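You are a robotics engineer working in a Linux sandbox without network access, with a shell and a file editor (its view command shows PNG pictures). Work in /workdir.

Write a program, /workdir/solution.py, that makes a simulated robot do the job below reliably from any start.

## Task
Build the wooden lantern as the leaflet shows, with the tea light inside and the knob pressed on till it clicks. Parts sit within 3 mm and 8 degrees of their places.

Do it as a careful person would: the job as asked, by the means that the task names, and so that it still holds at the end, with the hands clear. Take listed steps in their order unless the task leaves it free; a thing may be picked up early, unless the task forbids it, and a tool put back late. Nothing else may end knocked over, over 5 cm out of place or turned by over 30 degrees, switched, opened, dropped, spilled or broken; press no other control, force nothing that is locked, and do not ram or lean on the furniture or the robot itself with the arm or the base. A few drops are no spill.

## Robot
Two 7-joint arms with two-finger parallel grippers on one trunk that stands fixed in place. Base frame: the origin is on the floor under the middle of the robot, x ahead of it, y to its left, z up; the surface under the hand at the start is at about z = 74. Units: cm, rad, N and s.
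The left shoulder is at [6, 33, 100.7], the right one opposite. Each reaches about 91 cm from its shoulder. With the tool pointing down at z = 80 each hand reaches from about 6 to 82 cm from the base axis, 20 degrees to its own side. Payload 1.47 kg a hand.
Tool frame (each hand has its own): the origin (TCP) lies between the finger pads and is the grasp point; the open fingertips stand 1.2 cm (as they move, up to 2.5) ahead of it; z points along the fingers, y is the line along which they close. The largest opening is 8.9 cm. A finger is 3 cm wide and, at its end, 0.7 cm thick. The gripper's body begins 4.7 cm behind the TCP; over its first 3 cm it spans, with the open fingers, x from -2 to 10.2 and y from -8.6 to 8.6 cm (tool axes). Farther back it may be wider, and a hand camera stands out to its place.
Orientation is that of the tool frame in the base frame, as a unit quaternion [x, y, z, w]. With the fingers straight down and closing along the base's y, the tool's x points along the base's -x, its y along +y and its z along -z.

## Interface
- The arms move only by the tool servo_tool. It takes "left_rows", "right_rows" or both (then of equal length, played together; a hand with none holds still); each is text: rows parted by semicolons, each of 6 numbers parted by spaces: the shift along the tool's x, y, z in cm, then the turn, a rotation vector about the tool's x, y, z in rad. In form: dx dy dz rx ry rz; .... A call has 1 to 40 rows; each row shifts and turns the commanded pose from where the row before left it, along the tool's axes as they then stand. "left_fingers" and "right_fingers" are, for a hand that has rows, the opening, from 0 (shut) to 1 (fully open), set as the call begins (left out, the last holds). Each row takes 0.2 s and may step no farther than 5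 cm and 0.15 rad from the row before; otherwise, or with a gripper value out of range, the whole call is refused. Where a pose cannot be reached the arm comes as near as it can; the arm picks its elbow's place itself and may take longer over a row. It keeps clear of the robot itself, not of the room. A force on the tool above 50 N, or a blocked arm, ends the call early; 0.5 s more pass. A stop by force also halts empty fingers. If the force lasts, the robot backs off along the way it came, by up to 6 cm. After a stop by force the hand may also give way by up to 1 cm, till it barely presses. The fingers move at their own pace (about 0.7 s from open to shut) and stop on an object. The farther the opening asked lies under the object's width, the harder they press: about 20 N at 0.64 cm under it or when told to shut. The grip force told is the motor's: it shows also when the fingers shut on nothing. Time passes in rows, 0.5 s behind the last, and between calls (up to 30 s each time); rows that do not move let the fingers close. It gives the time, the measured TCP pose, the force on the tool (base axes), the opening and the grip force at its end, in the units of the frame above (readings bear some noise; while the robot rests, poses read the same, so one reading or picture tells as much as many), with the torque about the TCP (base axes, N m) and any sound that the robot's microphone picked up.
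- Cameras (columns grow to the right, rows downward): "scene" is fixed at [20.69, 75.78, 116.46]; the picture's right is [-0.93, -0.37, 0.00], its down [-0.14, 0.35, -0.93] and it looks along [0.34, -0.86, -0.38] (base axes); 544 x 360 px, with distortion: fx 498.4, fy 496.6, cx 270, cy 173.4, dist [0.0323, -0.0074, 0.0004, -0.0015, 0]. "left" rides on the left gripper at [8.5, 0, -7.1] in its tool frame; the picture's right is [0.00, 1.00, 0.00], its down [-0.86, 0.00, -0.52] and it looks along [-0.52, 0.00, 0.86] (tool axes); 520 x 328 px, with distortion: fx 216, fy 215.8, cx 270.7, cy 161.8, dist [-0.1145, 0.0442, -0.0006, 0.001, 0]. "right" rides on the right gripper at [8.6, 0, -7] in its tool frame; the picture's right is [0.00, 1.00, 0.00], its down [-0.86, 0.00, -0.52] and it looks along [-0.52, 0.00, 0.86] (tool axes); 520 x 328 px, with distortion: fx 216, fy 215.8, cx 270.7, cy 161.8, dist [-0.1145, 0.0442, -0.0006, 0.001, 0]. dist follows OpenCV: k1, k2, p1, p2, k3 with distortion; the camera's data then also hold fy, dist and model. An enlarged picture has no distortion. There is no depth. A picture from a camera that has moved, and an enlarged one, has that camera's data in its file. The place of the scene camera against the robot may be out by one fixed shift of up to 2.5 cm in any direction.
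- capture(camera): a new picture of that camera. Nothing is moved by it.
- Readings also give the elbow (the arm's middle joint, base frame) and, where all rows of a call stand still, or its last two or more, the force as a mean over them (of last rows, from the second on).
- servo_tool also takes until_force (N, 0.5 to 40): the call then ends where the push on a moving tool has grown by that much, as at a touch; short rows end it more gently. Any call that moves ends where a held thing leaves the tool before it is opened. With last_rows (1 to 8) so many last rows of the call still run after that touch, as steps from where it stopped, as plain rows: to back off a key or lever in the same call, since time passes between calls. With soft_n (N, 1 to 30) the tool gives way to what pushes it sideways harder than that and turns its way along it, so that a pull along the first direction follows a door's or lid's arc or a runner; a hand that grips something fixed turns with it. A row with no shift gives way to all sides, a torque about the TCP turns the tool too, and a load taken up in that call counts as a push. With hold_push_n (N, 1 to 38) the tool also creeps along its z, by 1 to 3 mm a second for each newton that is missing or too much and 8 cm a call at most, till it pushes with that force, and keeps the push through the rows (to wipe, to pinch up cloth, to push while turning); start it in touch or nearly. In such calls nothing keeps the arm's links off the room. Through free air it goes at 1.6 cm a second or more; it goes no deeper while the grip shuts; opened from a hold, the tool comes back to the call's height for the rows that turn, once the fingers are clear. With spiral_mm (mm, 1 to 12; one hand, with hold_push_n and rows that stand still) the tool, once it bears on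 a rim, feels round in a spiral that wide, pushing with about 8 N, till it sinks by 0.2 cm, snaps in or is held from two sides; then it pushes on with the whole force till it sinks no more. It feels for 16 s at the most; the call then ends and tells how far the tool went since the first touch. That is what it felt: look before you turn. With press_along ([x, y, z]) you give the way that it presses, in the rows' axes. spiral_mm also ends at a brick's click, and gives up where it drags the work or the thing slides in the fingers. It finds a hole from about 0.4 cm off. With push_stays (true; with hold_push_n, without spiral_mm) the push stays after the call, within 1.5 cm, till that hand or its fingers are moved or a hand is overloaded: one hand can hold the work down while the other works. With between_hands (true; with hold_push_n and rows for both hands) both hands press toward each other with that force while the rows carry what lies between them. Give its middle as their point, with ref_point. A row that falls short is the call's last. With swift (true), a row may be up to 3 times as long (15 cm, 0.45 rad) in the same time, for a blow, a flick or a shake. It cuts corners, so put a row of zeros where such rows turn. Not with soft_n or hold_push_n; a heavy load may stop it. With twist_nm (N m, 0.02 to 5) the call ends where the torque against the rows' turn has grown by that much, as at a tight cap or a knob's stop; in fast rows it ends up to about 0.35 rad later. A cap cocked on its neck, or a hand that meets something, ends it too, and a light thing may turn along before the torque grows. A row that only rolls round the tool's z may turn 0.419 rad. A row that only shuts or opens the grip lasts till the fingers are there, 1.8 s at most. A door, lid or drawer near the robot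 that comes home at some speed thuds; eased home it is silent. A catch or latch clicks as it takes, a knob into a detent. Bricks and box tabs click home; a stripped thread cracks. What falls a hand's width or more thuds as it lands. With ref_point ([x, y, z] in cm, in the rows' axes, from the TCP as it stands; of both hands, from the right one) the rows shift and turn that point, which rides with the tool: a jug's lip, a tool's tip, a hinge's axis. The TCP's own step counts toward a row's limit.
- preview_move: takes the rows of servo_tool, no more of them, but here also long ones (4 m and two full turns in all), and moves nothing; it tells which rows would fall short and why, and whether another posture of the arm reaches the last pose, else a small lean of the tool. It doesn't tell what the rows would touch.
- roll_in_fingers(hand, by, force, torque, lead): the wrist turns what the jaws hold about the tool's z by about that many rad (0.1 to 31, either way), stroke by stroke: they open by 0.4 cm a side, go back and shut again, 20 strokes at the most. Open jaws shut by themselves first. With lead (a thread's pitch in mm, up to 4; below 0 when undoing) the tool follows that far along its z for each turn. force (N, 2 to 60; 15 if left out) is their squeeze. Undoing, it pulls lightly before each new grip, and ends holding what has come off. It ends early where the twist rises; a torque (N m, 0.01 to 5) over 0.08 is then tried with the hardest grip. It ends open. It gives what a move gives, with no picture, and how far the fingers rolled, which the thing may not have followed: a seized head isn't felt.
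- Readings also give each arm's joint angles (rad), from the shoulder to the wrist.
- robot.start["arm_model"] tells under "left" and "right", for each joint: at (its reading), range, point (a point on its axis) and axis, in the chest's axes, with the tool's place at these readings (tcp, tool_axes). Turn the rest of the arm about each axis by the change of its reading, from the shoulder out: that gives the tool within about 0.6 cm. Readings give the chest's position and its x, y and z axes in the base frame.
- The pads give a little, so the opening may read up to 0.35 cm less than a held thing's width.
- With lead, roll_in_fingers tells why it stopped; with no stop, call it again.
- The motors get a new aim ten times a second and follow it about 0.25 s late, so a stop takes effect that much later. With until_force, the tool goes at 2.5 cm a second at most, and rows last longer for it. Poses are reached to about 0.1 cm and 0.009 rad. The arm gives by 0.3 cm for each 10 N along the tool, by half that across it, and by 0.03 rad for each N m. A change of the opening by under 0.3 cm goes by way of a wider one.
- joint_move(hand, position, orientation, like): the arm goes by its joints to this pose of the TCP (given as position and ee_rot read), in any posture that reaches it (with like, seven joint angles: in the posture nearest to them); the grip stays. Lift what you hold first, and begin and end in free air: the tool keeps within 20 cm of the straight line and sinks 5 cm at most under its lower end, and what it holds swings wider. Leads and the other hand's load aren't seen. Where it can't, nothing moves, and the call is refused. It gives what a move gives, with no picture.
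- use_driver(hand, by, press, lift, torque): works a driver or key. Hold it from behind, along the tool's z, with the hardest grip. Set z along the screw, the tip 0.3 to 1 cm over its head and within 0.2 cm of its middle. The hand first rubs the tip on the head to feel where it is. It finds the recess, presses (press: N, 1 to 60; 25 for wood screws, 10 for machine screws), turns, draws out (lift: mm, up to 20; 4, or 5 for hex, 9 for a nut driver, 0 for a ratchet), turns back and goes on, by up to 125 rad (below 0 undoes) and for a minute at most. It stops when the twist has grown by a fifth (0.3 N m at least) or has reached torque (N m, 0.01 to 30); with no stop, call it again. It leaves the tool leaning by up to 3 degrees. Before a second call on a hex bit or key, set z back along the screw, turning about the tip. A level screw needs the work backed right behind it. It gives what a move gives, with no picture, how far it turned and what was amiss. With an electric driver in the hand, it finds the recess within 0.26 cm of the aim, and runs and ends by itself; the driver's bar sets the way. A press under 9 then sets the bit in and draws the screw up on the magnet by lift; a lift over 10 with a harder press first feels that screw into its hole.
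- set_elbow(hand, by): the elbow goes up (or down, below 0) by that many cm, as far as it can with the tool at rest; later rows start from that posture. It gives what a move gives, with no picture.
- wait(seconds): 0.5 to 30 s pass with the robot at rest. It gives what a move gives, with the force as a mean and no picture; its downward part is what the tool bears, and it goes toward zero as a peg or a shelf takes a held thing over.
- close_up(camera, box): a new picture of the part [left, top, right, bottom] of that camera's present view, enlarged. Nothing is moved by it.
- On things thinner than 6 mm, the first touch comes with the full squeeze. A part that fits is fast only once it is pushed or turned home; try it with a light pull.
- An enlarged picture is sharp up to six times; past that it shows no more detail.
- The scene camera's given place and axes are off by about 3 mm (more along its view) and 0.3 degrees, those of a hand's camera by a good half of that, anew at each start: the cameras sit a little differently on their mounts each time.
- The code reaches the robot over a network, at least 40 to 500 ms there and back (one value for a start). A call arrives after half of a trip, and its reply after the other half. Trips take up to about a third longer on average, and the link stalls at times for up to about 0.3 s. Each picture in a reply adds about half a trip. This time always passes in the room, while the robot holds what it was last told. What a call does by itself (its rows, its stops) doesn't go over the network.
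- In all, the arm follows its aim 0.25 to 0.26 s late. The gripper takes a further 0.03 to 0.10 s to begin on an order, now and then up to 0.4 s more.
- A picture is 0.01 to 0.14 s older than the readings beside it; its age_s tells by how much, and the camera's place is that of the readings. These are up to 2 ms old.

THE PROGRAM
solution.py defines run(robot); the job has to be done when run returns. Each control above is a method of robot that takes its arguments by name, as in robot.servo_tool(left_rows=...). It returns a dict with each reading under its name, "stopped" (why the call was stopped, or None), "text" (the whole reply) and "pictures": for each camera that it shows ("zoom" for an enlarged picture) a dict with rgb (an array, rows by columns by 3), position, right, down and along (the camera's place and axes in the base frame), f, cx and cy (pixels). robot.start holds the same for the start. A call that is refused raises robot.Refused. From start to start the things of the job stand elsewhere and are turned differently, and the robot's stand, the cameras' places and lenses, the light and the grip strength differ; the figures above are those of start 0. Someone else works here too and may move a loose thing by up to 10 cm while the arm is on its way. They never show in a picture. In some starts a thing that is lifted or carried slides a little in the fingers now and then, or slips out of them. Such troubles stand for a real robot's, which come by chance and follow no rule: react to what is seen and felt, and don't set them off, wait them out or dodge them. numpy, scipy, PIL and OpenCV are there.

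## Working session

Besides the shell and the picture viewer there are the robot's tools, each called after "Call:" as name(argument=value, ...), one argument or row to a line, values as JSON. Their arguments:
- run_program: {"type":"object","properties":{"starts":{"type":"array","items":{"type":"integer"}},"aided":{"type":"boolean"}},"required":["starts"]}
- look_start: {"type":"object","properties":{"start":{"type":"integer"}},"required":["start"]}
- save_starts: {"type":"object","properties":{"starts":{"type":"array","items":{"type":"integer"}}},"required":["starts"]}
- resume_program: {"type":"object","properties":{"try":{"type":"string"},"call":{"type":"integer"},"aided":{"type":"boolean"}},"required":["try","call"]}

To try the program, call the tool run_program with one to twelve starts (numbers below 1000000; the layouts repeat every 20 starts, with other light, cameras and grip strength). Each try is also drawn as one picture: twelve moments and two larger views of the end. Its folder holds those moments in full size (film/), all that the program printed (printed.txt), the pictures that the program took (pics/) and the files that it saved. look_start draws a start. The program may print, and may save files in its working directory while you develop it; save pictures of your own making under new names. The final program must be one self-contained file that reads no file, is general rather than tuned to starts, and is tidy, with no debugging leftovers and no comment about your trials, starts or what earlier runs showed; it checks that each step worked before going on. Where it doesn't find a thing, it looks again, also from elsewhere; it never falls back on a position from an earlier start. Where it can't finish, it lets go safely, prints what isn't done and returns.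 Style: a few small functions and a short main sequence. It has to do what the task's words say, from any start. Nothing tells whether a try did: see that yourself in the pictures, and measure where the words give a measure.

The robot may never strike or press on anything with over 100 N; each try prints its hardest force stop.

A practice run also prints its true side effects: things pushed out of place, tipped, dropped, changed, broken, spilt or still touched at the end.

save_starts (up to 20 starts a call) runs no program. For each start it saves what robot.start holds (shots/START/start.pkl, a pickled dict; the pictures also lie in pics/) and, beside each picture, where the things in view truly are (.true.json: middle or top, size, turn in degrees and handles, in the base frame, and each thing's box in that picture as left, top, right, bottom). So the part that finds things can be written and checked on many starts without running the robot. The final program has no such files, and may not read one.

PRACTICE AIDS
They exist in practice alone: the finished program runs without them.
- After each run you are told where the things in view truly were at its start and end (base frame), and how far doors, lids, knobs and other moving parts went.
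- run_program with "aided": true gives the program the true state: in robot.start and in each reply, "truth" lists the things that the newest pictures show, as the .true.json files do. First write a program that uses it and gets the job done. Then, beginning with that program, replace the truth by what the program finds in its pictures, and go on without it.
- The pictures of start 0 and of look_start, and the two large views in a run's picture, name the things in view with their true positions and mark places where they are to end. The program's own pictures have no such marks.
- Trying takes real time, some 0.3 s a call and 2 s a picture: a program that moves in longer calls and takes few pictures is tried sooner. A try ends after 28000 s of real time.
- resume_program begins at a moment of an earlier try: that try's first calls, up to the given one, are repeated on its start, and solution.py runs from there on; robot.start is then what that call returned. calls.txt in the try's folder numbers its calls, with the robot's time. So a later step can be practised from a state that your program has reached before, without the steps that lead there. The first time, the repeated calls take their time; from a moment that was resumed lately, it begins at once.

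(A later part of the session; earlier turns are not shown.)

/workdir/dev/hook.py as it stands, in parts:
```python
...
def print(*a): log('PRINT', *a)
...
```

```bash
cd /workdir && cat src/5_plan.py
```

```text
# ---------------------------------------------------------------- choosing grasps

# A pinch is a frame in the part, closed along its y; sides shift the pads across it. Turn is the step of the part's
# symmetry, floor the lowest that the fingers may reach on the upright part, entry how deep the part goes into its
# seat, releases are the heights over the seat at which it may be let go, and press is the force that seats it.
Pinch = collections.namedtuple('Pinch', 'frame width cost')
Handling = collections.namedtuple('Handling', 'pinches turn floor entry press sides releases', defaults=[(0,), (0,)])
HANDLING = {
    'tea light': Handling([Pinch(pose((0, 0, 1.35)), 3.8, 0)], 20, 0.95, RECESS, 2),
    'post': Handling([Pinch(pose((0, 0, z)), 1.8, cost) for z, cost in ((8.9, 0), (7.1, 6), (5.2, 12))],
                     90, 0, TENON, 7, (0, -0.8, 0.8)),
    'panel': Handling([Pinch(pose((0, 0, 9.15)), 0.4, 0)]
                      + [Pinch(pose((x, 0, z)), 0.4, 10) for x in (-2.6, 2.6) for z in (1.2, 5.2, 9.15)]
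                      + [Pinch(pose((0, 0, z)) @ spin(90), 7.3, cost) for z, cost in ((9.2, 8), (7.4, 9), (5.2, 12), (1.5, 15))],
                      180, 0, POST, 3, (0, -0.8, 0.8), (0, 3, 4.5)),
    'frame': Handling([Pinch(pose((0, y, 0.6)), 3.0, 0) for y in (-4.3, 4.3)]
                      + [Pinch(pose((0, 4.8, 0.6)) @ spin(90, 0), FRAME, 20)], 90, 0.18, TENON, 7),
    'roof': Handling([Pinch(pose((0, 0, 4.55)), 3.0, 0)]
                     + [Pinch(pose((0, 5.2, 1.4)) @ spin(turn, 0), 1.35, 40) for turn in (90, -90)], 90, 3.8, EAVE, 4),
    'knob': Handling([Pinch(pose((0, 0, 1.4)), 2.48, 0)], 20, 0.25, 1.0, 32),
}
# The attitudes in which a part may be set down. From a slanting one it sinks flat as the fingers leave.
UPRIGHT, LYING, SLANTING = np.eye(4), [spin(90, 1), spin(-90, 1)], spin(45, 0)
RESTS = {'tea light': [UPRIGHT, spin(180, 1)] + LYING, 'knob': [UPRIGHT, spin(180, 1)] + LYING, 'post': LYING,
         'panel': [spin(90, 0), spin(-90, 0)] + [SLANTING @ spin(angle, 1) for angle in range(0, 360, 90)],
         'frame': [UPRIGHT, SLANTING], 'roof': [UPRIGHT, SLANTING]}
SPARE, DEPTH, STEEPEST = 2.0, 1.3, 0.42
REGRIP, SINKING, SHOVING, DEAREST = 25, 90, 230, 600
PADS = np.array(list(itertools.product(np.linspace(-1.8, 1.8, 15), (-1, 1), np.linspace(-4.5, 0, 16))))
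SHOVE = Pinch(None, 0, 0)
Target = collections.namedtuple('Target', 'cost pose floor seat')
Plan = collections.namedtuple('Plan', 'cost arm pinch grasp source target')
Choice = collections.namedtuple('Choice', 'cost ways')


def symmetries(part):
    """Turns after which the part is as before."""
    ends = (0, 180) if part.kind in REVERSIBLE else (0,)
    return [part.tipped(spin(yaw) @ spin(end, 1)) for end in ends for yaw in range(0, 360, HANDLING[part.kind].turn)]


def backward(tool):
    """The way out from a grasp that keeps the part between the open fingers, for 1 cm of height."""
    way = (0, 0, 1) - tool[2, 1] * tool[:3, 1]
    return way / way[2]


def kept_above(floor, where, grasp, width):
    """The grasp, drawn back as far as the fingers need to stay above the floor with the part at that pose."""
    tool = where @ grasp
    lowest = tool[2] @ (0, 0, fingertip(width), 1) - abs(tool[2, :2]) @ (1.55, width / 2 + 0.75)
    return shifted(grasp, max(floor - lowest, 0) * backward(tool) @ where[:3, :3])


def looseness(pinch, grasp):
    """Cost of a grasp whose pads cover the pinch only with their rim."""
    x, _, z = (pinch.frame[:3, 3] - grasp[:3, 3]) @ grasp[:3, :3]
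    outside = max(abs(x) - 1.55, z - fingertip(pinch.width))
    return 25 * max(outside + 0.5, 0) ** 2 + 1000 * (outside > 0.12)


def awkwardness(arm, tool):
    """Cost of a tool pose for its lean, and for the strain on the arm there and on the way out."""
    lean = np.degrees(np.arccos(min(-tool[2, 2], 1)))
    return (lean / 20 + (lean / 25) ** 2 + 15 * abs(tool[2, 1]) + abs(arm.posture(tool).roll) / 90
            + arm.strain(tool) + arm.strain(shifted(tool, 8 * backward(tool))))


def nearness(tool, opening, corners):
    """How near the corners come to the hand."""
    return distances(apply(inv(tool), corners), gripper(opening)).min()


def crowding(arm, tool, width, obstacles, own):
    """Cost of how near the hand comes to other things, and its palm to the part's own points, on the way to a pose."""
    opening = min(width + SPARE, OPEN)
    points, way = arm.body(tool, opening), backward(tool)
    ahead = (points - tool[:3, 3]) @ tool[:3, 2]
    shut = apply(tool, [(1.55 * x, y * width / 2, fingertip(width)) for x, y in CORNERS])
    between = apply(tool, PADS * (1, max(width / 2 - 0.3, 0), 1) + (0, 0, fingertip(width)))
    tips, corners = np.r_[points[ahead > -1], shut], np.concatenate([s.points for s in obstacles])
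    body = distances(points[ahead <= -1], obstacles).min()
    gaps = [distances(tips, obstacles).min(), distances(tips + way, obstacles).min(), body, body,
            distances(points + 5 * way, obstacles).min(), nearness(tool, opening, np.r_[corners, corners - 2 * way]),
            distances(apply(inv(tool), np.r_[own, own - 4 * way]), gripper(opening)[6:]).min()]
    cost = np.maximum((0, 0.8, 0.6, 2, 2, 0.35, 0.7) - np.array(gaps), 0) ** 2 @ (3000, 30, 500, 8, 10, 1200, 400)
    return cost + 500 * (distances(between, [s for s in obstacles if s.colour not in ('', 'wood')]).min() < -0.05)


def cheapest(options, complete, limit):
    """The option that costs least once it is completed, or None. Completing never lowers an option's cost."""
    best = None
    for option in sorted(options, key=lambda option: option.cost):
        if option.cost < limit and (option := complete(option, limit)) and option.cost < limit:
            best, limit = option, option.cost
    return best


class Planner:
    """Weighs the ways to bring one part to its seat, as things stand."""

    def __init__(self, bench, part, seat):
        self.bench, self.part, self.handling = bench, part, HANDLING[part.kind]
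        self.obstacles, self.skin, self.known = bench.around(part), skin(part.shape, 1.0), {}
        self.seats = []
        for yaw, short in itertools.product(range(0, 360, self.handling.turn), self.handling.releases):
            where = raised(bench.lantern.pose @ seat @ spin(yaw), short)
            self.seats.append(Target(3 * short, where, where[2, 3] + self.handling.floor, seat @ spin(yaw)))

    def risk(self, way, where):
        """Cost of crowding, and of having failed before, with the part at that pose."""
        tool = where @ way.grasp
        key = (way.arm, way.pinch.width, tool.round(2).tobytes())
            apart = [norm(screw(inv(T) @ tool) / (3, 3, 3, 0.4, 0.4, 0.4)) for arm, T in self.part.failures if arm is way.arm]
            self.known[key] = (crowding(way.arm, tool, way.pinch.width, self.obstacles, apply(where, self.skin))
                               + 80 * np.exp(-np.square(apart)).sum())

    def at_source(self, way, limit):
        return way._replace(cost=way.cost + self.risk(way, way.source))

    def holds(self, where, pinches, sides):
        """For each grasp, the ways to take the part with it from where it lies."""
        floor = max(self.part.points(where)[:, 2].min(), TABLE)
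        sources = [where @ T for T in symmetries(self.part)]
        for arm, pinch, lean, side in itertools.product(self.bench.arms, pinches, np.arange(-180, 180, 7.5), sides):
            plain = pinch.frame @ pointing_down((0, 0, 0), 0, lean) @ pose((side, 0, DEPTH - fingertip(pinch.width)))
            grasps = [(T, kept_above(floor, T, plain, pinch.width)) for T in sources if (T @ plain)[2, 2] < -STEEPEST]
            cost = pinch.cost + 8 * abs(side) + 3 * (arm is not self.bench.arm)
            ways = [Plan(cost + awkwardness(arm, T @ grasp), arm, pinch, grasp, T, None)
                    for T, grasp in grasps if looseness(pinch, grasp) < 100]
            if ways:
                yield Choice(min(way.cost for way in ways), ways)

    def easiest(self, where, targets, pinches, sides=(0,), onward=lambda target: 0):
        """The plan that costs least, all told, to bring the part from that pose to one of the targets."""
        def at_target(way, limit):
            cost = way.cost + awkwardness(way.arm, way.target.pose @ way.grasp)
            cost += self.risk(way, way.target.pose) if cost < limit else 0
            return way._replace(cost=cost + (onward(way.target) if cost < limit else 0))

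        def complete(choice, limit):
            ends = [t for t in targets if (t.pose @ choice.ways[0].grasp)[2, 2] < -STEEPEST]
            way = ends and cheapest(choice.ways, self.at_source, limit - min(t.cost for t in ends))
            grasps = [(t, kept_above(t.floor, t.pose, way.grasp, way.pinch.width)) for t in ends if way]
            return cheapest([way._replace(cost=way.cost + t.cost + looseness(way.pinch, grasp), grasp=grasp, target=t)
                             for t, grasp in grasps], at_target, limit)

        return cheapest(self.holds(where, pinches, sides), complete, DEAREST)

    def direct(self, where, pinches, sides=(0,)):
        """The easiest plan straight to the seat. A round part goes in better once it has been stood upright."""
        tilt = np.degrees(np.arccos(np.clip(where[2, 2], -1, 1))) * (self.part.kind in ROUND)
        return self.easiest(where, [t._replace(cost=t.cost + tilt) for t in self.seats], pinches, sides)

    def free_places(self):
        """Places on the board with room around them, some way apart."""
        things = self.obstacles + [square('', [(5.8, 0), (5.8, 18)]).moved(self.bench.lantern.pose)]
        spots = apply(self.bench.board, list(itertools.product(range(-10, 11, 2), range(-31, 32, 2), [0])))
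        low, high = (np.min([s.distance(spots + (0, 0, z)) for s in things if s.high[2] > spots[0, 2] + z], axis=0)
                     for z in (0.5, 5))
        room, places = 2 * np.minimum(low, 8) + np.minimum(high, 14), []
        while len(places) < 7 and room.max() > 0:
            places.append(pose(spots[room.argmax()]))
            room[norm(spots - spots[room.argmax()], axis=1) < 9] = 0
        return places

    def rests(self):
        """Targets on the board from which the part could be taken anew."""
        kind, targets = self.part.kind, []
        for place, yaw, attitude in itertools.product(self.free_places(), range(0, 360, 45), RESTS[kind]):
            turn, gap = spin(yaw) @ attitude, 0.7 if kind == 'panel' else 0.15
            where = place @ pose((*-self.part.middle(turn)[:2], gap - self.part.points(turn)[:, 2].min())) @ turn
            if distances(apply(raised(where, 0.7 - gap), self.skin), self.obstacles).min() > 0.6:
                floor = place[2, 3] + 0.1 + self.handling.floor * (attitude is UPRIGHT)
                targets.append(Target(REGRIP + SINKING * (abs(turn[2]).max() < 0.9), where, floor, None))
        return targets

    def detour(self):
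        """The easiest plan to set the part down, counting what is then left to do."""
        outlook = {}

        def onward(rest):
            if rest.cost > REGRIP:
                return 0
            where = raised(rest.pose, self.bench.board[2, 3] - self.part.points(rest.pose)[:, 2].min())
            key = np.r_[self.part.middle(where), where[:3, 2]].round(1).tobytes()
            if key not in outlook:
                outlook[key] = self.direct(where, [pinch for pinch in self.handling.pinches if pinch.cost < 9])
            return outlook[key].cost if outlook[key] else SHOVING - 50

        return self.easiest(self.part.pose, self.rests(), self.handling.pinches, self.handling.sides, onward)

    def ways_out(self):
        """Shifts along the bench that take the part into nothing, the most promising first."""
        points, ends = apply(self.part.pose, self.skin), []
        things = [s for s in self.obstacles if s.high[2] > points[:, 2].min() + 0.4]
        for yaw, length in itertools.product(range(0, 360, 15), (5, 10)):
            shift = (self.bench.board @ spin(yaw))[:3, 0] * length
            gaps = [distances(points + share * shift, things).min() for share in np.linspace(0, 1, 7)]
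            beyond = np.maximum(abs(apply(inv(self.bench.board), self.part.middle() + shift)[:2]) - (11, 32), 0).sum()
            if min(gaps) > min(gaps[0], 0) - 0.3:
                ends.append(Target(length + 2 * beyond - 3 * gaps[-1], shifted(self.part.pose, shift), 0, None))
        return sorted(ends, key=lambda end: end.cost)[:10]

    def pushers(self, end):
        """Ways to set the fingers down behind the part so that they take it along to that end."""
        where, shift = self.part.pose, (end.pose - self.part.pose)[:3, 3]
        points, ahead = apply(where, self.skin) - self.part.middle(), shift / norm(shift)
        for aside, yaw, lean in itertools.product((0, -1.5, 1.5), range(0, 360, 90), (0, 20, -20)):
            spot = self.part.middle() + ahead * ((points @ ahead).min() - 2.6) + aside * np.cross(ahead, (0, 0, 1))
            tool = pointing_down((*spot[:2], TABLE), np.degrees(np.arctan2(ahead[1], ahead[0])) + yaw, lean)
            tool = shifted(tool, -fingertip(SPARE) * tool[:3, 2])
            sweep = np.array([apply(tool, hand_skin(SPARE)) + share * shift for share in np.linspace(0, 1, 6)])
            height = headroom(sweep.reshape(-1, 3), self.obstacles, 0.05)
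            if distances(sweep[0] + (0, 0, height + 0.1) + 2 * ahead, self.part.solids()).min() < 0:
                tool = raised(tool, height)
                for arm in self.bench.arms:
                    cost = SHOVING + end.cost + 4 * abs(aside) + awkwardness(arm, tool) + awkwardness(arm, shifted(tool, shift))
                    yield Plan(cost, arm, SHOVE, inv(where) @ tool, where, end)

    def shove(self):
        """The easiest plan to push the part to where it can be gripped."""
        def at_both_ends(way, limit):
            return way._replace(cost=way.cost + self.risk(way, way.source) + self.risk(way, way.target.pose))

        def gripped(way, limit):
            ways = [w for choice in self.holds(way.target.pose, self.handling.pinches, (0,)) for w in choice.ways]
            grip = cheapest(ways, self.at_source, SHOVING)
            return way._replace(cost=way.cost + (grip.cost if grip else SHOVING) / 2)

        pushes = [cheapest(self.pushers(end), at_both_ends, DEAREST) for end in self.ways_out()]
        return cheapest(filter(None, pushes), gripped, DEAREST)

    def plan(self, budget):
        """The easiest thing to do next."""
        best = self.direct(self.part.pose, self.handling.pinches, self.handling.sides)
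        for other, least in ((self.detour, REGRIP + 30), (self.shove, SHOVING)):
            if least < min(budget, best.cost if best else budget):
                best = min(filter(None, (best, other())), key=lambda way: way.cost, default=None)
        if not best or best.cost > budget:
            raise Stuck(f'the {self.part.kind} is hard to take where it lies')
        return best
```

```bash
cd /workdir && cat src/6_build.py
```

```text
# ---------------------------------------------------------------- taking and seating

IN_HAND = (0.15, 0.1, 0.15, 0.004, 0.03, 0.004)
SLIDES = list(itertools.product((0, 0.8, 1.6), (0, 10, -10, 20, -20)))
BUDGETS = (50, 200, 350, DEAREST, DEAREST)
NUDGES = [(0, 0), (0, 0), (0, 0.08), (0, -0.08), (0.13, 0), (-0.13, 0), (0, 0.16), (0, -0.16), (0.25, 0), (-0.25, 0)]


def height_over(bench, part, seat):
    """How high the part stands over its seat; None where it is not in line with it."""
    offset = inv(bench.lantern.pose @ seat) @ part.pose
    x, y, height = part.middle(offset) - part.centre
    upright = abs(offset[2, 2]) if part.kind in REVERSIBLE else offset[2, 2]
    askew = part.kind == 'panel' and abs(offset[1, 0]) > 0.09
    return height if np.hypot(x, y) < 0.4 and upright > np.cos(np.radians(7)) and not askew else None


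def take(bench, part, way):
    """Look once more at the part from just above it, and grip it.

    Where that look disagrees twice with the same closer examination, the part is taken to be hidden from there.
    """
    arm, width, part.pose, goal = way.arm, way.pinch.width, way.source, way.source @ way.grasp
    above = part.points()[:, 2].max() + 4.3 - goal[2, 3]
    arm.travel(shifted(goal, above * backward(goal)), bench.around(), min(width + SPARE, OPEN))
    where, score = fit([arm.view(framing(part))], part, part.pose, FLAT, bench.around(part))
    if score > 0.5:
        part.pose, goal = where, where @ way.grasp
    elif norm(part.middle() - part.doubted_at) > 0.5:
        part.doubted_at = part.middle()
        raise Trouble(f'the {part.kind} is not where it was')
    if arm.move(goal, 0.5, until_force=5) and norm((arm.pose - goal)[:3, 3]) > 0.25:
        raise Trouble(f'the fingers met something on their way to the {part.kind}')
    arm.settle(goal, (0, 0, 0), (0.08, 0.08, 0.06))
    arm.grip(max(width - 1.3, 0))
    if abs(arm.opening - width) > min(0.35, 0.6 * width):
        raise Trouble(f'the fingers did not close on the {part.kind}')
    arm.load, arm.held, arm.width = part, inv(way.grasp), arm.opening


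def lift(arm):
    if arm.move(shifted(arm.aim, 2 * backward(arm.aim)), 0.3, until_force=12):
        raise Trouble(f'the {arm.load.kind} is caught')


def take_aim(bench, arm):
    """Measure how the load sits in the fingers and where the lantern stands; step back if the load hides it."""
    part, lantern, pads = arm.load, bench.lantern, arm.pose @ pose((0, 0, 1.2))
    views, best = [arm.view(np.r_[framing(part, 1.5), framing(lantern)])], 0.45
    found = None
    for sunk, turn in SLIDES:
        guess = raised(pads @ spin(turn, 1) @ inv(pads) @ part.pose, -sunk)
        where, score = fit(views, part, guess, IN_HAND, bench.around(part), pads)
        if score > best:
            found, best = where, score + 0.08
        if best > 0.85:
            break
    if found is None:
        raise Trouble(f'the {part.kind} is not in the fingers as it was')
    part.pose, arm.held = found, inv(arm.pose) @ found
    where, score = fit(views, lantern, lantern.pose, FLAT, bench.around(lantern))
    if score < 0.5:
        hover = arm.aim
        arm.travel(shifted(hover, (*-5 * hover[:2, 0], 3)), bench.around(part))
        where, score = fit([arm.view(framing(lantern))], lantern, lantern.pose, FLAT, bench.around(lantern))
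        if score < 0.5:
            raise Trouble('the lantern is not where it was')
        arm.travel(hover, bench.around(part))
    lantern.pose = where


def enter(bench, arm, seat):
    """Feel the load into the mouth of its seat. Gives the tool's pose for the load being home."""
    entry, obstacles = HANDLING[arm.load.kind].entry, bench.around(arm.load)
    arm.travel(raised(bench.lantern.pose @ seat @ inv(arm.held), entry + 1.8), obstacles)
    for x, y in NUDGES:
        take_aim(bench, arm)
        goal = bench.lantern.pose @ seat @ pose((x, y, 0)) @ inv(arm.held)
        arm.move(raised(goal, entry + 1), 0.6, until_force=6)
        arm.settle(raised(goal, entry + 0.25), arm.held[:3, 3], (0.05, 0.05, 0.2))
        arm.move(raised(goal, max(entry - 0.9, 0)), 0.1, until_force=5)
        if arm.pose[2, 3] - goal[2, 3] < entry - 0.35:
            return goal
        arm.glide(arm.line(raised(goal, entry + 1.8), 0.6))
    raise Trouble(f'the {arm.load.kind} does not go into its seat')


def lower(arm, goal):
    """Go down to a pose, and on after a light touch."""
    for _ in range(4):
        if not arm.move(goal, 0.4, until_force=8):
            return


def press_home(arm, goal):
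    """Push the load down until it bears on its seat; the knob, until it clicks."""
    if arm.aim[2, 3] - goal[2, 3] > 0.5:
        lower(arm, raised(goal, 0.3))
    for depth in np.arange(0.4, 3, 0.3):
        stopped = arm.move(raised(goal, -depth), 0.12, until_force=35)
        if stopped or arm.read('wrist_force')[2] > HANDLING[arm.load.kind].press or 'snap' in arm.heard:
            break
    arm.move(raised(goal, arm.pose[2, 3] - goal[2, 3]), 0.3)


def seat_load(bench, arm, target):
    """Bring the load into its seat. One that is in the seat's mouth already is only pushed on."""
    home, height = bench.lantern.pose @ target.seat, height_over(bench, arm.load, target.seat)
    short = target.pose[2, 3] - home[2, 3]
    if height is not None and height < HANDLING[arm.load.kind].entry - 0.2:
        goal = raised(arm.aim, -height)
    else:
        lift(arm)
        goal = enter(bench, arm, target.seat)
    if short > 1:
        lower(arm, raised(goal, short))
    else:
        press_home(arm, goal)


def set_down(bench, arm, where):
    goal = where @ inv(arm.held)
    arm.travel(raised(goal, 2), bench.around(arm.load))
    arm.move(goal, 0.2, until_force=4)


def put_back(bench, arm, where):
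    """Set the load down where it was; failing that, lower it until it bears on something."""
    for _ in range(2):
        with contextlib.suppress(Trouble, arm.robot.Refused):
            return arm.load and set_down(bench, arm, where)
    if arm.load:
        arm.move(raised(arm.aim, TABLE - arm.load.points()[:, 2].min()), 0.4, until_force=4)


def let_go(arm):
    """Open the fingers, and draw them back."""
    arm.load = None
    arm.grip(min(arm.opening + 1.2, OPEN))
    arm.glide(arm.line(arm.within_reach(shifted(arm.aim, 5 * backward(arm.aim))), 1.0))


def shove(bench, arm, way):
    """Set the fingertips down behind a part, and push it along."""
    start, shift = way.source @ way.grasp, (way.target.pose - way.source)[:3, 3]
    arm.travel(shifted(start, 4 * backward(start)), bench.around(), SPARE)
    arm.move(raised(start, -0.1), 0.3, until_force=2)
    arm.move(shifted(arm.aim, shift * (1 + 0.8 / norm(shift))), 0.4, until_force=6)
    arm.move(shifted(arm.aim, -0.5 * shift / norm(shift)), 0.3)


def transfer(bench, part, way):
    """Carry out a plan. If it fails, note at which end, and put back a part that is still in the fingers."""
    arm, source = bench.use(way.arm), way.source
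    try:
        if way.pinch is SHOVE:
            shove(bench, arm, way)
            part.pose = way.target.pose
            part.failures.append((arm, way.source @ way.grasp))
            return
        take(bench, part, way)
        source = part.pose
        if way.target.seat is None:
            lift(arm)
            set_down(bench, arm, way.target.pose)
        else:
            seat_load(bench, arm, way.target)
            part.pose = bench.lantern.pose @ way.target.seat
    except (Trouble, arm.robot.Refused):
        part.failures.append((arm, (way.target.pose if arm.load else way.source) @ way.grasp))
        put_back(bench, arm, source)
        raise
    finally:
        let_go(arm)


# ---------------------------------------------------------------- the job

def make_room(bench, seat):
    """Set the knob aside while it is easy to reach, if the lantern is going to stand in the way of it."""
    knob = next(part for part in bench.parts if part.kind == 'knob')
    for _ in range(4):
        try:
            locate(bench, knob)
            way = norm(knob.middle() - bench.lantern.middle()) < 14 and Planner(bench, knob, seat).detour()
            if not way:
                return
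            transfer(bench, knob, way)
        except (Trouble, bench.robot.Refused) as trouble:
            print('Trying again:', trouble)


def is_home(bench, part, seat):
    height = height_over(bench, part, seat)
    return height is not None and height < 0.25 and (part.kind != 'knob' or any('snap' in a.heard for a in bench.arms))


def bring_home(bench, part, seat):
    """Work on a part until it is seen in its seat. Tells whether that came about."""
    for attempt in range(10):
        try:
            locate(bench, part)
            if is_home(bench, part, seat):
                return True
            if attempt or part.put_off:
                bench.upset = True
                locate(bench, bench.lantern)
            budget = max(BUDGETS[part.put_off], 350 * bench.on_lantern(part))
            transfer(bench, part, Planner(bench, part, seat).plan(budget))
        except Stuck as trouble:
            print('Putting off:', trouble)
            break
        except (Trouble, bench.robot.Refused) as trouble:
            print('Trying again:', trouble)
    return False


def install(bench, kind, seats):
    """Fill the seats with parts of that kind. One that is hard to take waits, and so does the seat that it lies by."""
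    def appeal(seat):
        where = bench.lantern.pose @ seat
        room = min([distances(apply(p.pose, skin(p.shape)), part.solids(where)).min() for p in others] + [3])
        return room + 10 * (norm(part.middle() - part.middle(where)) < 3)

    while seats:
        part, *others = sorted((p for p in bench.parts if p.kind == kind), key=lambda p: (p.put_off, p.pose[0, 3]))
        if part.put_off == len(BUDGETS):
            raise Trouble(f'the {kind} could not be put in')
        seat = max(seats, key=appeal)
        if bring_home(bench, part, seat):
            bench.fasten(part, seat)
            seats = [T for T in seats if T is not seat]
        else:
            part.put_off += 1


def go_over(bench):
    """After a mishap, see that the posts and panels are still in their seats, and put them back if not."""
    for _ in range(3):
        if bench.upset:
            bench.upset = False
            for part in [p for p in bench.built if p.kind in ('post', 'panel')]:
                install(bench, part.kind, [bench.loosen(part)])


def steps(lantern):
    """The leaflet's steps: the seats on the base for each kind of part, with the far ones first."""
    def far_first(seats):
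        return sorted(seats, key=lambda T: -norm((lantern.pose @ T)[:2, 3] - (0, 33)))

    deck = BASE_TOP + POST
    return {'tea light': [pose((0, 0, BASE_TOP - RECESS))],
            'post': far_first(pose((x, y, BASE_TOP)) for x, y in HOLES),
            'panel': far_first(spin(yaw) @ pose((0, PITCH, BASE_TOP)) for yaw in range(0, 360, 90)),
            'frame': [pose((0, 0, deck))],
            'roof': [pose((0, 0, deck + FRAME - EAVE))],
            'knob': [pose((0, 0, deck + FRAME - EAVE + BLOCK))]}


def run(robot):
    bench = Bench(robot)
    try:
        prepare(bench)
        make_room(bench, steps(bench.lantern)['knob'][0])
        for kind, seats in steps(bench.lantern).items():
            install(bench, kind, seats)
            if kind in ('post', 'panel'):
                go_over(bench)
        print('The lantern is built.')
    except (Trouble, robot.Refused) as trouble:
        left = [part.kind for part in bench.parts if part is not bench.lantern]
        print(f'Not done: {trouble}. Not in place:', ', '.join(left) or 'all parts')
    for arm in bench.arms:
        with contextlib.suppress(Trouble, robot.Refused):
            park(arm, bench.around())
```

```bash
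cd /workdir && cat dev/hook.py dev/drop.py dev/t24.py dev/sum.py dev/drops.py dev/fn.sh dev/off.py
```

```text
# ======== dev hooks
import builtins, pickle, time, traceback, sys
np.set_printoptions(precision=2, suppress=True, linewidth=200)
_trace = open('trace.txt', 'w'); _log = open('log.txt', 'w'); _G = dict(t=0, truth={}, n=0, t0=time.time())
def log(*a): builtins.print(f"[{_G['t']:.0f}]", *a, file=_log, flush=True)
def print(*a): log('PRINT', *a)
class _Robot:
    def __init__(s, r): s.r = r; s.start = r.start; s.Refused = r.Refused
    def __getattr__(s, name):
        def call(**k):
            try: r = getattr(s.r, name)(**k)
            except s.Refused as e: log('  REFUSED', name, str(e)[:300]); raise
            _G['n'] += 1; _G['t'] = r.get('time_s', _G['t'])
            if r.get('truth'): _G['truth'] = r['truth']
            f = sys._getframe(1); names = []
            while f and len(names) < 3:
                if f.f_code.co_name not in ('call', 'play', 'move', 'glide', '_play'): names.append(f.f_code.co_name)
                f = f.f_back
            h = k.get('hand') or ('left' if 'left_rows' in k else 'right' if 'right_rows' in k else None)
            if r.get('stopped'): log('  stop', _G['n'], '/'.join(names), r[h + '_position'], r[h + '_wrist_force'], r['stopped'][:150])
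            if h: builtins.print(_G['n'], _G['t'], name[:5], h[0], '/'.join(names), r[h + '_position'], 'F', r[h + '_wrist_force'], 'w', r[h + '_gripper_width'], r[h + '_grip_force'], 'q', np.array(r[h + '_joint angles']), 'e', np.array(r[h + '_elbow']).round(), file=_trace, flush=True)
            if r.get('heard'): log('  SOUND', r['heard'], _G['n'], '/'.join(names))
            return r
        return call
_fits = open('fits.pkl', 'wb')
def _dump(v):
    p = dict(v.picture); p['rgb'] = cv2.imencode('.jpg', p['rgb'], [1, 95, cv2.IMWRITE_JPEG_SAMPLING_FACTOR, cv2.IMWRITE_JPEG_SAMPLING_FACTOR_444])[1]
    return dict(side=v.arm.side, picture=p, tool=v.arm.pose, hand=_raw(v.hand), mount=v.arm.mount_error)
def _raw(ss): return [(s.colour, s.points.astype(np.float32), s.planes.astype(np.float32)) for s in ss]
def _near(part, where):
    T = [t for t in _G['truth'] if part.kind in t['name'] and 'centre' in t]
    if not T: return T, ''
    c = apply(where, part.centre); t = min(T, key=lambda t: norm(c - t['centre']))
    return T, f"err {c - t['centre']} tyaw {t['yaw']} ttilt {t['tilt']}"
_fit = fit; _pend = []
def _flush():
    if not _pend: return
    name, n, views, part, guess, slack, others, a, k, where, score = max(_pend, key=lambda p: p[-1] + 0.08 * (p is _pend[0] and p[0] == 'take_aim'))
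    first = _pend[0]; d = np.r_[part.middle(where) - part.middle(first[4]), screw(where @ inv(first[4]))[3:]]; _G['f'] = _G.get('f', -1) + 1; T, e = _near(part, where)
    log(f" fit#{_G['f']} call {n} {name} {part.kind.split()[0]} {views[-1].arm.side[0]} s={score:.2f} d={d[:3]} {np.degrees(d[3:]).round(1)} at {part.middle(where)} tilt {np.degrees(np.arccos(np.clip(where[2, 2], -1, 1))):.0f} {e}" + (f' of {len(_pend)} first {first[-1]:.2f}' if len(_pend) > 1 else ''))
    pickle.dump(dict(name=name, kind=part.kind, views=[_dump(v) for v in views], shape=_raw(part.shape), guess=first[4], slack=slack, others=_raw(others), where=where, truth=T, a=a, k=k), _fits); _fits.flush(); _pend.clear()
def fit(views, part, guess, slack, others, *a, **k):
    if _pend and (_pend[0][2] is not views or _pend[0][3] is not part): _flush()
    where, score = _fit(views, part, guess, slack, others, *a, **k); f = sys._getframe(1)
    while f.f_code.co_name[0] == '<': f = f.f_back
    _pend.append((f.f_code.co_name, _G['n'], views, part, guess, slack, others, a, k, where, score))
    return where, score
_call = Arm.call
def _armcall(self, *a, **k): _flush(); return _call(self, *a, **k)
_armcall.__code__ = _armcall.__code__.replace(co_name='call'); Arm.call = _armcall
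_identify = identify
def identify(views, part, others, near):
    t = time.process_time(); w, s = _identify(views, part, others, near); _flush()
    log(f'identify {part.kind} near {np.array(near)} s={s:.2f} at {part.middle(w)} z {w[:3, 2]} {_near(part, w)[1]} cpu {time.process_time() - t:.0f}'); return w, s
_transfer = transfer
def transfer(bench, part, w):
    _flush(); _G['bench'] = bench
    if w:
        f = lambda T: f"{T[:3, 3].round().astype(int)} yaw {heading(T)[0]:.0f} lean {-np.degrees((spin(-heading(T)[0])[:3, :3] @ heading(T)[1])[1]):.0f} {np.round(w.arm.posture(T)[1:]).astype(int)}"
        log(f"plan {part.kind} {w.arm.side[0]} w{w.pinch.width} cost {w.cost:.0f} {'seat' if w.target.seat is not None else 'rest'} pick {f(w.source @ w.grasp)} put {f(w.target.pose @ w.grasp)} call {_G['n']}")
    pickle.dump(dict(n=_G['n'], fixtures=_raw(bench.fixtures), board=bench.board, parts=[(p.kind, p.pose, _raw(p.shape) if p is bench.lantern else None) for p in bench.parts], index=bench.parts.index(part), mounts=[a.mount_error for a in bench.arms]), _states); _states.flush()
    return _transfer(bench, part, w)
_states = open('states.pkl', 'wb')
_calibrate = calibrate
def calibrate(arm, *a):
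    r = _calibrate(arm, *a); log('calibrate', arm.side, r[0][:3, 3], round(r[1], 2), screw(arm.mount_error) * [1, 1, 1, 57, 57, 57]); return r
_run = run
def run(robot):
    try: _run(_Robot(robot))
    except Exception: _flush(); log(traceback.format_exc()[-900:]); builtins.print(traceback.format_exc()[-200:])
    _flush(); log('end real', round(time.time() - _G['t0']), 'cpu', round(time.process_time()))


# ======== dev: let go of things on purpose, to exercise the recovery
_P = {'tea light': 0.1, 'post': 0.12, 'panel': 0.5, 'frame': 0.3, 'roof': 0.5, 'knob': 0.2}
_glide = Arm.glide
def glide(self, poses, opening=None, **o):
    if '_R' not in _G: _G['_R'] = np.random.default_rng(int(self.robot.start['pictures']['scene']['rgb'].sum()))
    R = _G['_R']
    if self.load and sys._getframe(1).f_code.co_name == 'cross' and len(poses) > 4 and not hasattr(self.load, 'dropped'):
        self.load.dropped = 1
        if R.random() < _P[self.load.kind]:
            path = np.cumsum([0] + [norm(a[:3, 3] - b[:3, 3]) for a, b in zip(poses, poses[1:])])
            k = max(1, min(int(np.searchsorted(path, R.uniform(0.1, 0.95) * path[-1])), len(poses) - 2))
            _glide(self, poses[:k]); load, self.load = self.load, None
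            self.play(poses[k:k + 2], min(self.opening + 0.8, OPEN)); self.load = load
            log('DROP', load.kind, load.middle(self.pose @ self.held))
            self.play([self.aim], 0)
            return _glide(self, poses[k + 2:] or [self.aim])
    _glide(self, poses, opening, **o)
Arm.glide = glide
_install = install
def install(bench, kind, seat):
    try: _install(bench, kind, seat)
    except Trouble as t: log('FAILED', kind); raise
# settle: change of pose, against the truth
from off import *
for run in sys.argv[1:]:
    S=list(records(run,'states')); out=[]
    for j,r in enumerate(records(run)):
        if r['name']!='examine' or not r['truth']: continue
        p=Part(r['kind'],r['where'],cook(r['shape'])); t=min(r['truth'],key=lambda t:norm(p.middle()-t['centre']))
        if norm(p.middle()-t['centre'])>0.6 or p.middle()[2]>79.5 and r['kind']!='panel' : continue
        t0=time.process_time(); T=settled(p,cook(r['others'])); d=np.degrees(screw(T@inv(p.pose))[3:5])
        if r['kind']=='panel' and t['tilt']<20 and T is p.pose: continue
        out.append(f"{r['kind'][:3]} z{t['centre'][2]} t{t['tilt']} "+('kept' if T is p.pose else f"dz{p.middle()[2]-t['centre'][2]:.2f}>{p.middle(T)[2]-t['centre'][2]:.2f} r{norm(d):.0f} t{np.degrees(np.arccos(min(T[2,2],1))):.0f} roll{np.degrees(T[2,0]):.0f}")+(' SLOW' if time.process_time()-t0>1.5 else ''))
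    print(run,' | '.join(dict.fromkeys(out))[:1100])
import sys,re,glob,numpy as np
for d in sys.argv[1:]:
    print('==',d.split('/')[-1])
    for l in open(d+'/log.txt'):
        l=l.rstrip(); show=False
        m=re.search(r'call \d+ (\w+) (\w+) . s=([\d.]+) d=\[(.*?)\] \[(.*?)\]',l)
        if m:
            sc=float(m[3]); dd=np.array(m[4].split(),float); rr=np.array(m[5].split(),float)
            if m[1] in('find_rack','identify') or (m[1]=='examine' and m[2]=='base'): continue
            show=sc<0.62 or (m[1] in('take_aim','take') and (abs(dd).max()>(0.45 if m[2]=='base' else 0.25) or abs(rr).max()>2.5)) or (m[1]=='examine' and abs(dd).max()>1.5)
        elif 'plan ' in l: show=float(re.search(r'cost ([\d.]+)',l)[1])>30
        elif 'calibrate' in l: show=float(re.search(r'\] ([\d.]+) \[',l)[1])<0.7
        elif l.startswith('['): show=not re.search('snap',l) and not re.search(r'stop \d+ (enter|press_home|lower)',l)
        elif 'rror' in l or 'Trouble' in l: show=True
        if show: print(re.sub(r' +',' ',l).replace('[ ','[').replace('; the commanded pose',' |').split(' |')[0].replace('the force on the tool changed by as much as was asked','FORCE').replace('stopped in row','row')[:185])
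# outcome of every drop: truth after it, plans and troubles until the next part
import sys,re,itertools
for d in sys.argv[1:]:
    print('==',d.split('/')[-1]); out=[]; on=False; prev=None
    for l in open(d+'/log.txt'):
        l=re.sub(r' +',' ',l.rstrip()).replace('[ ','[').replace(' ]',']'); t=l.split(']')[0][1:]
        if 'DROP' in l or 'left the tool' in l: out.append('\n '+t+' '+(l.split('] ',1)[1] if 'DROP' in l else 'SLIP')); on=3
        elif not on: continue
        elif ' identify ' in l and 'near' in l:
            m=re.search(r's=([\d.]+) at (\[.*?\]) z (\[.*?\])(?: err (\[.*?\]) tyaw \S+ ttilt (\d+))?',l)
            e=max(abs(float(x)) for x in m[4][1:-1].split()) if m[4] else -1
            out.append(f"id s{m[1]} {[round(float(x)) for x in m[2][1:-1].split()]} e{e:.1f} t{m[5]}".replace(', ',','))
        elif ' plan ' in l:
            m=re.search(r'plan (\w+).* (.) w(\S+) cost (\d+) (\w+)',l)
            if int(m[4])<13 and m[5]=='seat': on-=1
            if on: out.append(f"{m[1][:3]}:{m[2]}{m[3]}/{m[4]}{m[5][0]}")
        elif 'PRINT' in l and 'slipped' not in l: out.append(' '.join(l.split(': ',1)[-1].replace('the ','').split()[:5])[:28].upper())
        elif 'FAILED' in l: out.append('**FAILED**')
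    s=[]
    for k,g in itertools.groupby(out): n=len(list(g)); s.append(k+(f' x{n}' if n>1 else ''))
    for line in ' | '.join(s).split('\n')[1:]: print(line[:420])
t(){ awk -v a=$2 -v b=$3 '$2>=a && $2<=b' /workdir/runs/$1/trace.txt | sed 's/ \+/ /g; s/F \[[^]]*\]//; s/\[ /[/g; s/\/transfer//g; s/ servo / /' | cut -c1-170; echo; }
tf(){ awk -v a=$2 -v b=$3 '$2>=a && $2<=b' /workdir/runs/$1/trace.txt | sed 's/ \+/ /g; s/ q \[.*//; s/\[ /[/g; s/\/transfer//g; s/ servo / /' | cut -c1-170; echo; }
g(){ awk -F'[][]' -v a=$2 -v b=$3 '$2+0>=a && $2+0<=b' /workdir/runs/$1/log.txt | sed 's/ \+/ /g; s/\[ /[/g; s/the force on the tool changed by as much as was asked.*/FORCE/' | cut -c1-175; echo; }
import sys, pickle, glob, numpy as np, cv2, time
sys.path.insert(0,'/workdir/dev')
from mont import mont
for f in sorted(glob.glob('/workdir/src/[0-9]_*.py')): exec(compile(open(f).read(),f,'exec'))
np.set_printoptions(precision=2,suppress=True,linewidth=170)
class FakeArm:
    def __init__(s,side): s.side=side; s.mount_error=np.eye(4)
def cook(raw): return [Solid(c,p,pl.astype(float)) for c,p,pl in raw]
def mkview(d):
    a=FakeArm(d['side']); a.pose,a.opening,a.mount_error=d['tool'],5,d['mount']
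    p=dict(d['picture']); p['rgb']=cv2.imdecode(p['rgb'],1); v=View(a,p); v.hand=cook(d['hand']); return v
def records(run,name='fits'):
    f=open(f'/workdir/runs/{run}/{name}.pkl','rb')
    while True:
        try: yield pickle.load(f)
        except EOFError: return
def rec(run,i):
    for j,r in enumerate(records(run)):
        if j==i: return unpack(r)
def unpack(r):
    r['views']=[mkview(v) for v in r['views']]; r['part']=Part(r['kind'],r['guess'],cook(r['shape'])); r['others']=cook(r['others']); return r
def draw(view,solids,others=(),span=0.1,k=1):
    im=np.ascontiguousarray(view.picture['rgb'][:,:,::-1]); im=cv2.resize(im,None,fx=k,fy=k)
    p,n,f,h=find_edges(view,solids,list(others),span); e=view.project(p)
    for a,b,c,m in zip(e,f,h,n):
        ok=c and abs((a-b)@m)<1+view.f/800
        cv2.circle(im,tuple(((a+.5)*k*16-8).astype(int)),24,(0,255,0) if ok else (0,255,255) if c else (0,0,255),-1,cv2.LINE_AA,4)
    return im
def state(run,i):
    s=list(records(run,'states'))[i]
    class R: start=pickle.load(open(f"/workdir/shots/{int(run.split('start')[1])%20}/start.pkl",'rb'))
    b=Bench(R); b.fixtures=cook(s['fixtures']); b.board=s['board']
    b.parts=[Part(k,T,cook(sh) if sh else None) for k,T,sh in s['parts']]; b.lantern=next(p for p in b.parts if p.kind=='base')
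    return b,b.parts[s['index']]
def desc(w):
    if not w: return 'none'
    f=lambda T: f"{T[:3,3].round(1)} yaw {heading(T)[0]:.0f} lean {-np.degrees((spin(-heading(T)[0])[:3, :3] @ heading(T)[1])[1]):.0f}"
    return f"{w.arm.side[0]} w{w.pinch.width} cost {w.cost:.0f} {'seat' if w.target.seat is not None else 'rest'} pick {f(w.source@w.grasp)} put {f(w.target.pose@w.grasp)}"
def case(c):
    s=c['s']
    class R: start=pickle.load(open(f"/workdir/shots/{int(c['run'].split('start')[1])%20}/start.pkl",'rb'))
    b=Bench(R); b.fixtures=cook(s['fixtures']); b.board=s['board']
    b.parts=[Part(k,T,cook(sh) if sh else None) for k,T,sh in s['parts']]; b.lantern=next(p for p in b.parts if p.kind=='base')
    p=b.parts[s['index']]; p.pose=c['where']; p.pose=p.pose if b.on_lantern(p) else settled(p,b.around(p)); st=flat(b); seat=[T for k,T in st[13-len(b.parts):] if k==p.kind]
    return b,p,(seat or [T for k,T in st if k==p.kind])[0]

def flat(b): return [(k,T) for k,L in steps(b.lantern).items() for T in L]
```

```bash
cd /workdir; ls runs | tail -20; df -h . | tail -1
```

```text
018_start29
018_start30
018_start31
018_start34
019_start20
019_start27
020_start14
020_start15
020_start34
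020_start35
020_start54
020_start55
021_start40
021_start41
021_start42
021_start43
021_start44
021_start45
021_start46
021_start47
/dev/vda        252G  4.1G   78G   6% /
```

```bash
cd /workdir && python3 -c "
import json,glob
for f in sorted(glob.glob('shots/3/pics/*.true.json'))[:3]:
    d=json.load(open(f))
    for t in (d if isinstance(d,list) else d.get('things',d)):
        if 'rack' in str(t.get('name')) or 'board' in str(t.get('name')) or 'tray' in str(t.get('name')): print({k:v for k,v in t.items() if k!='box'})
"; cd dev; python3 t24.py 021_start40 021_start44 021_start45 021_start46 021_start47
```

```text
{'name': 'lantern project board', 'centre': [51.0, -1.5, 75.1], 'size': [72.0, 30.0, 2.3], 'yaw': -90.0, 'tilt': 0, 'foot_top_z': [74.0, 76.3]}
{'name': 'lantern project board', 'centre': [51.0, -1.5, 75.1], 'size': [72.0, 30.0, 2.3], 'yaw': -90.0, 'tilt': 0, 'foot_top_z': [74.0, 76.3]}
{'name': 'lantern project board', 'centre': [51.0, -1.5, 75.1], 'size': [72.0, 30.0, 2.3], 'yaw': -90.0, 'tilt': 0, 'foot_top_z': [74.0, 76.3]}
021_start40 kno z75.3 t0 dz-0.03>0.00 r1 t0 roll-0 | kno z76.2 t0 dz-0.06>0.02 r3 t0 roll0 | kno z76.2 t0 dz0.04>0.01 r0 t0 roll-0 | tea z76.8 t0 dz0.01>0.06 r1 t0 roll0 | tea z78.0 t0 kept | pan z81.9 t0 dz-0.33>0.08 r4 t4 roll4 | pan z78.5 t94 kept | pan z78.6 t94 kept | pan z75.1 t90 dz0.07>0.01 r2 t90 roll0 | pan z81.9 t0 dz-0.08>0.11 r4 t3 roll3 | pan z78.5 t90 dz-0.17>0.06 r0 t90 roll57 | pan z75.1 t90 dz-0.10>0.01 r1 t90 roll-0 | pan z75.1 t90 dz-0.11>0.01 r3 t90 roll-0 | pan z75.1 t90 dz-0.06>0.01 r3 t90 roll-0 | pan z75.1 t90 dz-0.07>0.01 r2 t90 roll0 | pan z75.1 t90 dz-0.05>0.01 r3 t90 roll0 | pan z75.1 t90 dz0.03>0.01 r1 t90 roll-0 | pan z81.9 t0 dz-0.07>0.16 r4 t4 roll4 | pan z76.5 t90 dz-0.09>-0.19 r2 t90 roll0 | pan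 z76.5 t91 kept | pan z75.1 t90 dz-0.03>0.01 r4 t90 roll-0 | pan z75.1 t90 dz-0.01>0.01 r3 t90 roll-0 | pan z75.1 t90 dz-0.03>0.01 r4 t90 roll0 | pan z75.1 t90 dz-0.06>0.42 r4 t90 roll6 | pan z75.1 t90 dz-0.02>0.01 r2 t90 roll-0 | fra z75.5 t0 dz0.01>0.02 r0 t0 roll0 | roo z78.0 t0 dz0.09>0.01 r0 t0 roll-0 | kno z76.2 t0 dz-0.02>0.01 r3 t0 roll0
021_start44 kno z76.2 t0 dz0.02>0.01 r0 t0 roll-0 | tea z76.8 t0 dz0.08>0.06 r1 t0 roll-0 | tea z78.0 t0 kept | pan z79.9 t90 dz0.02>-0.16 r0 t90 roll57 | pan z75.1 t90 dz0.17>0.01 r4 t90 roll-0 | pan z75.1 t90 dz0.11>0.01 r3 t90 roll0 | pan z75.1 t90 dz0.14>0.01 r4 t90 roll0 | pan z75.1 t90 dz0.20>0.15 r2 t90 roll2 | pan z75.1 t90 dz0.12>0.14 r1 t90 roll-2 | pan z75.1 t90 dz0.11>0.14 r1 t90 roll-2 | pan z75.1 t90 dz0.06>0.14 r1 t90 roll2 | pan z75.1 t90 dz0.14>0.18 r1 t90 roll3 | pan z75.1 t90 dz0.12>0.19 r1 t90 roll3 | pan z75.1 t90 dz0.09>0.20 r2 t91 roll-2 | pan z75.1 t90 dz0.14>0.20 r2 t91 roll-2 | pan z75.1 t90 dz0.15>0.21 r2 t91 roll2 | pan z75.1 t90 dz0.13>0.22 r2 t91 roll-2 | pan z75.1 t90 dz0.11>0.21 r4 t92 roll-0 | pan z75.1 t90 dz0.18>0.22 r2 t91 roll-2 | pan z75.1 t90 dz0.18>0.22 r2 t91 roll2 | pan z75.1 t90 dz0.18>0.22 r5 t92 roll0
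021_start45 kno z76.2 t0 dz-0.00>-0.00 r1 t0 roll0 | tea z76.8 t0 dz0.08>0.04 r0 t0 roll0 | tea z78.0 t0 kept | pos z77.7 t82 dz-0.08>-0.13 r1 t81 roll-1 | pos z75.8 t90 dz-0.03>-0.00 r5 t90 roll-57 | pos z75.8 t90 dz-0.06>-0.00 r5 t90 roll-57 | pos z75.8 t90 dz-0.14>-0.00 r4 t90 roll-57 | pos z75.8 t90 dz-0.04>-0.00 r5 t90 roll-57 | pos z75.8 t90 dz-0.02>-0.00 r5 t90 roll-57 | pos z75.8 t90 dz-0.02>0.00 r5 t90 roll57 | pos z75.8 t90 dz-0.13>-0.00 r4 t90 roll57 | pos z75.8 t90 dz0.02>0.00 r5 t90 roll57 | pan z80.8 t24 dz-0.03>-0.04 r4 t28 roll0 | pan z75.1 t90 dz-0.02>-0.00 r2 t90 roll0 | pan z82.6 t5 dz-0.01>0.38 r4 t0 roll-0 | pan z78.6 t61 kept | pan z76.8 t88 dz0.09>-0.07 r2 t87 roll-3 | pan z76.8 t88 dz0.10>-0.07 r2 t87 roll-3 | pan z76.8 t88 dz-0.04>-0.06 r4 t85 roll0 | pan z76.8 t88 dz-0.08>-0.06 r2 t87 roll-2 | pan z76.8 t88 dz0.04>0.31 r3 t85 roll-5 | pan z76.8 t88 dz0.11>-0.07 r2 t87 roll-3 | pan z76.8 t88 dz-0.07>-0.06 r2 t87 roll-3 | pan z76.8 t88 dz-0.07>-0.06 r2 t86 roll-2 | pan z76.8 t88 dz0.12>-0.07 r2 t87 roll-3 | pan z76.3 t81 dz-0.07>0.33 r3 t80 roll-10 | pan z76.3 t84 dz-0.10
021_start46 kno z76.2 t0 dz-0.03>-0.01 r0 t0 roll0 | tea z76.8 t0 dz0.08>0.04 r1 t0 roll0 | tea z78.0 t0 kept | pan z81.5 t0 dz-0.17>-0.23 r0 t0 roll-0 | pan z81.9 t0 dz-0.01>0.15 r3 t3 roll-3 | pan z77.9 t90 kept | pan z76.3 t90 dz0.00>-0.06 r1 t90 roll18 | pan z76.3 t90 dz-0.05>0.04 r1 t90 roll20 | pan z76.3 t90 dz-0.03>0.08 r1 t90 roll20 | pan z76.3 t90 dz-0.00>0.33 r3 t92 roll22 | pan z75.1 t90 dz0.01>-0.01 r4 t90 roll0 | pan z75.1 t90 dz-0.03>-0.01 r2 t90 roll-0 | pan z75.1 t90 dz-0.01>-0.01 r2 t90 roll0 | pan z75.1 t90 dz0.00>-0.01 r2 t90 roll0 | pan z75.1 t90 dz-0.02>-0.01 r3 t90 roll0 | pan z76.5 t90 dz-0.10>-0.21 r1 t90 roll-0 | pan z75.1 t90 dz0.03>-0.01 r2 t90 roll-0 |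 pan z75.1 t90 dz-0.01>-0.01 r2 t90 roll-0 | fra z75.5 t0 dz0.03>-0.00 r0 t0 roll0 | roo z78.0 t0 dz0.08>-0.01 r1 t0 roll0 | roo z78.0 t0 dz0.07>-0.01 r0 t0 roll-0 | kno z76.2 t0 dz0.01>-0.01 r0 t0 roll0
021_start47 kno z75.3 t0 dz0.06>0.00 r1 t0 roll0 | tea z76.8 t0 dz0.06>0.04 r2 t0 roll0 | tea z78.0 t0 kept | pan z81.9 t0 dz-0.04>0.17 r4 t3 roll-3 | pan z76.4 t80 dz-0.15>-0.17 r4 t81 roll6 | pan z80.8 t17 dz-0.29>-0.06 r3 t14 roll14 | fra z75.5 t0 dz0.03>-0.00 r0 t0 roll-0 | roo z77.1 t1 dz0.13>0.06 r0 t1 roll1 | roo z77.1 t1 dz0.07>0.07 r0 t1 roll-1 | kno z75.3 t0 dz0.04>0.00 r1 t0 roll-0
```

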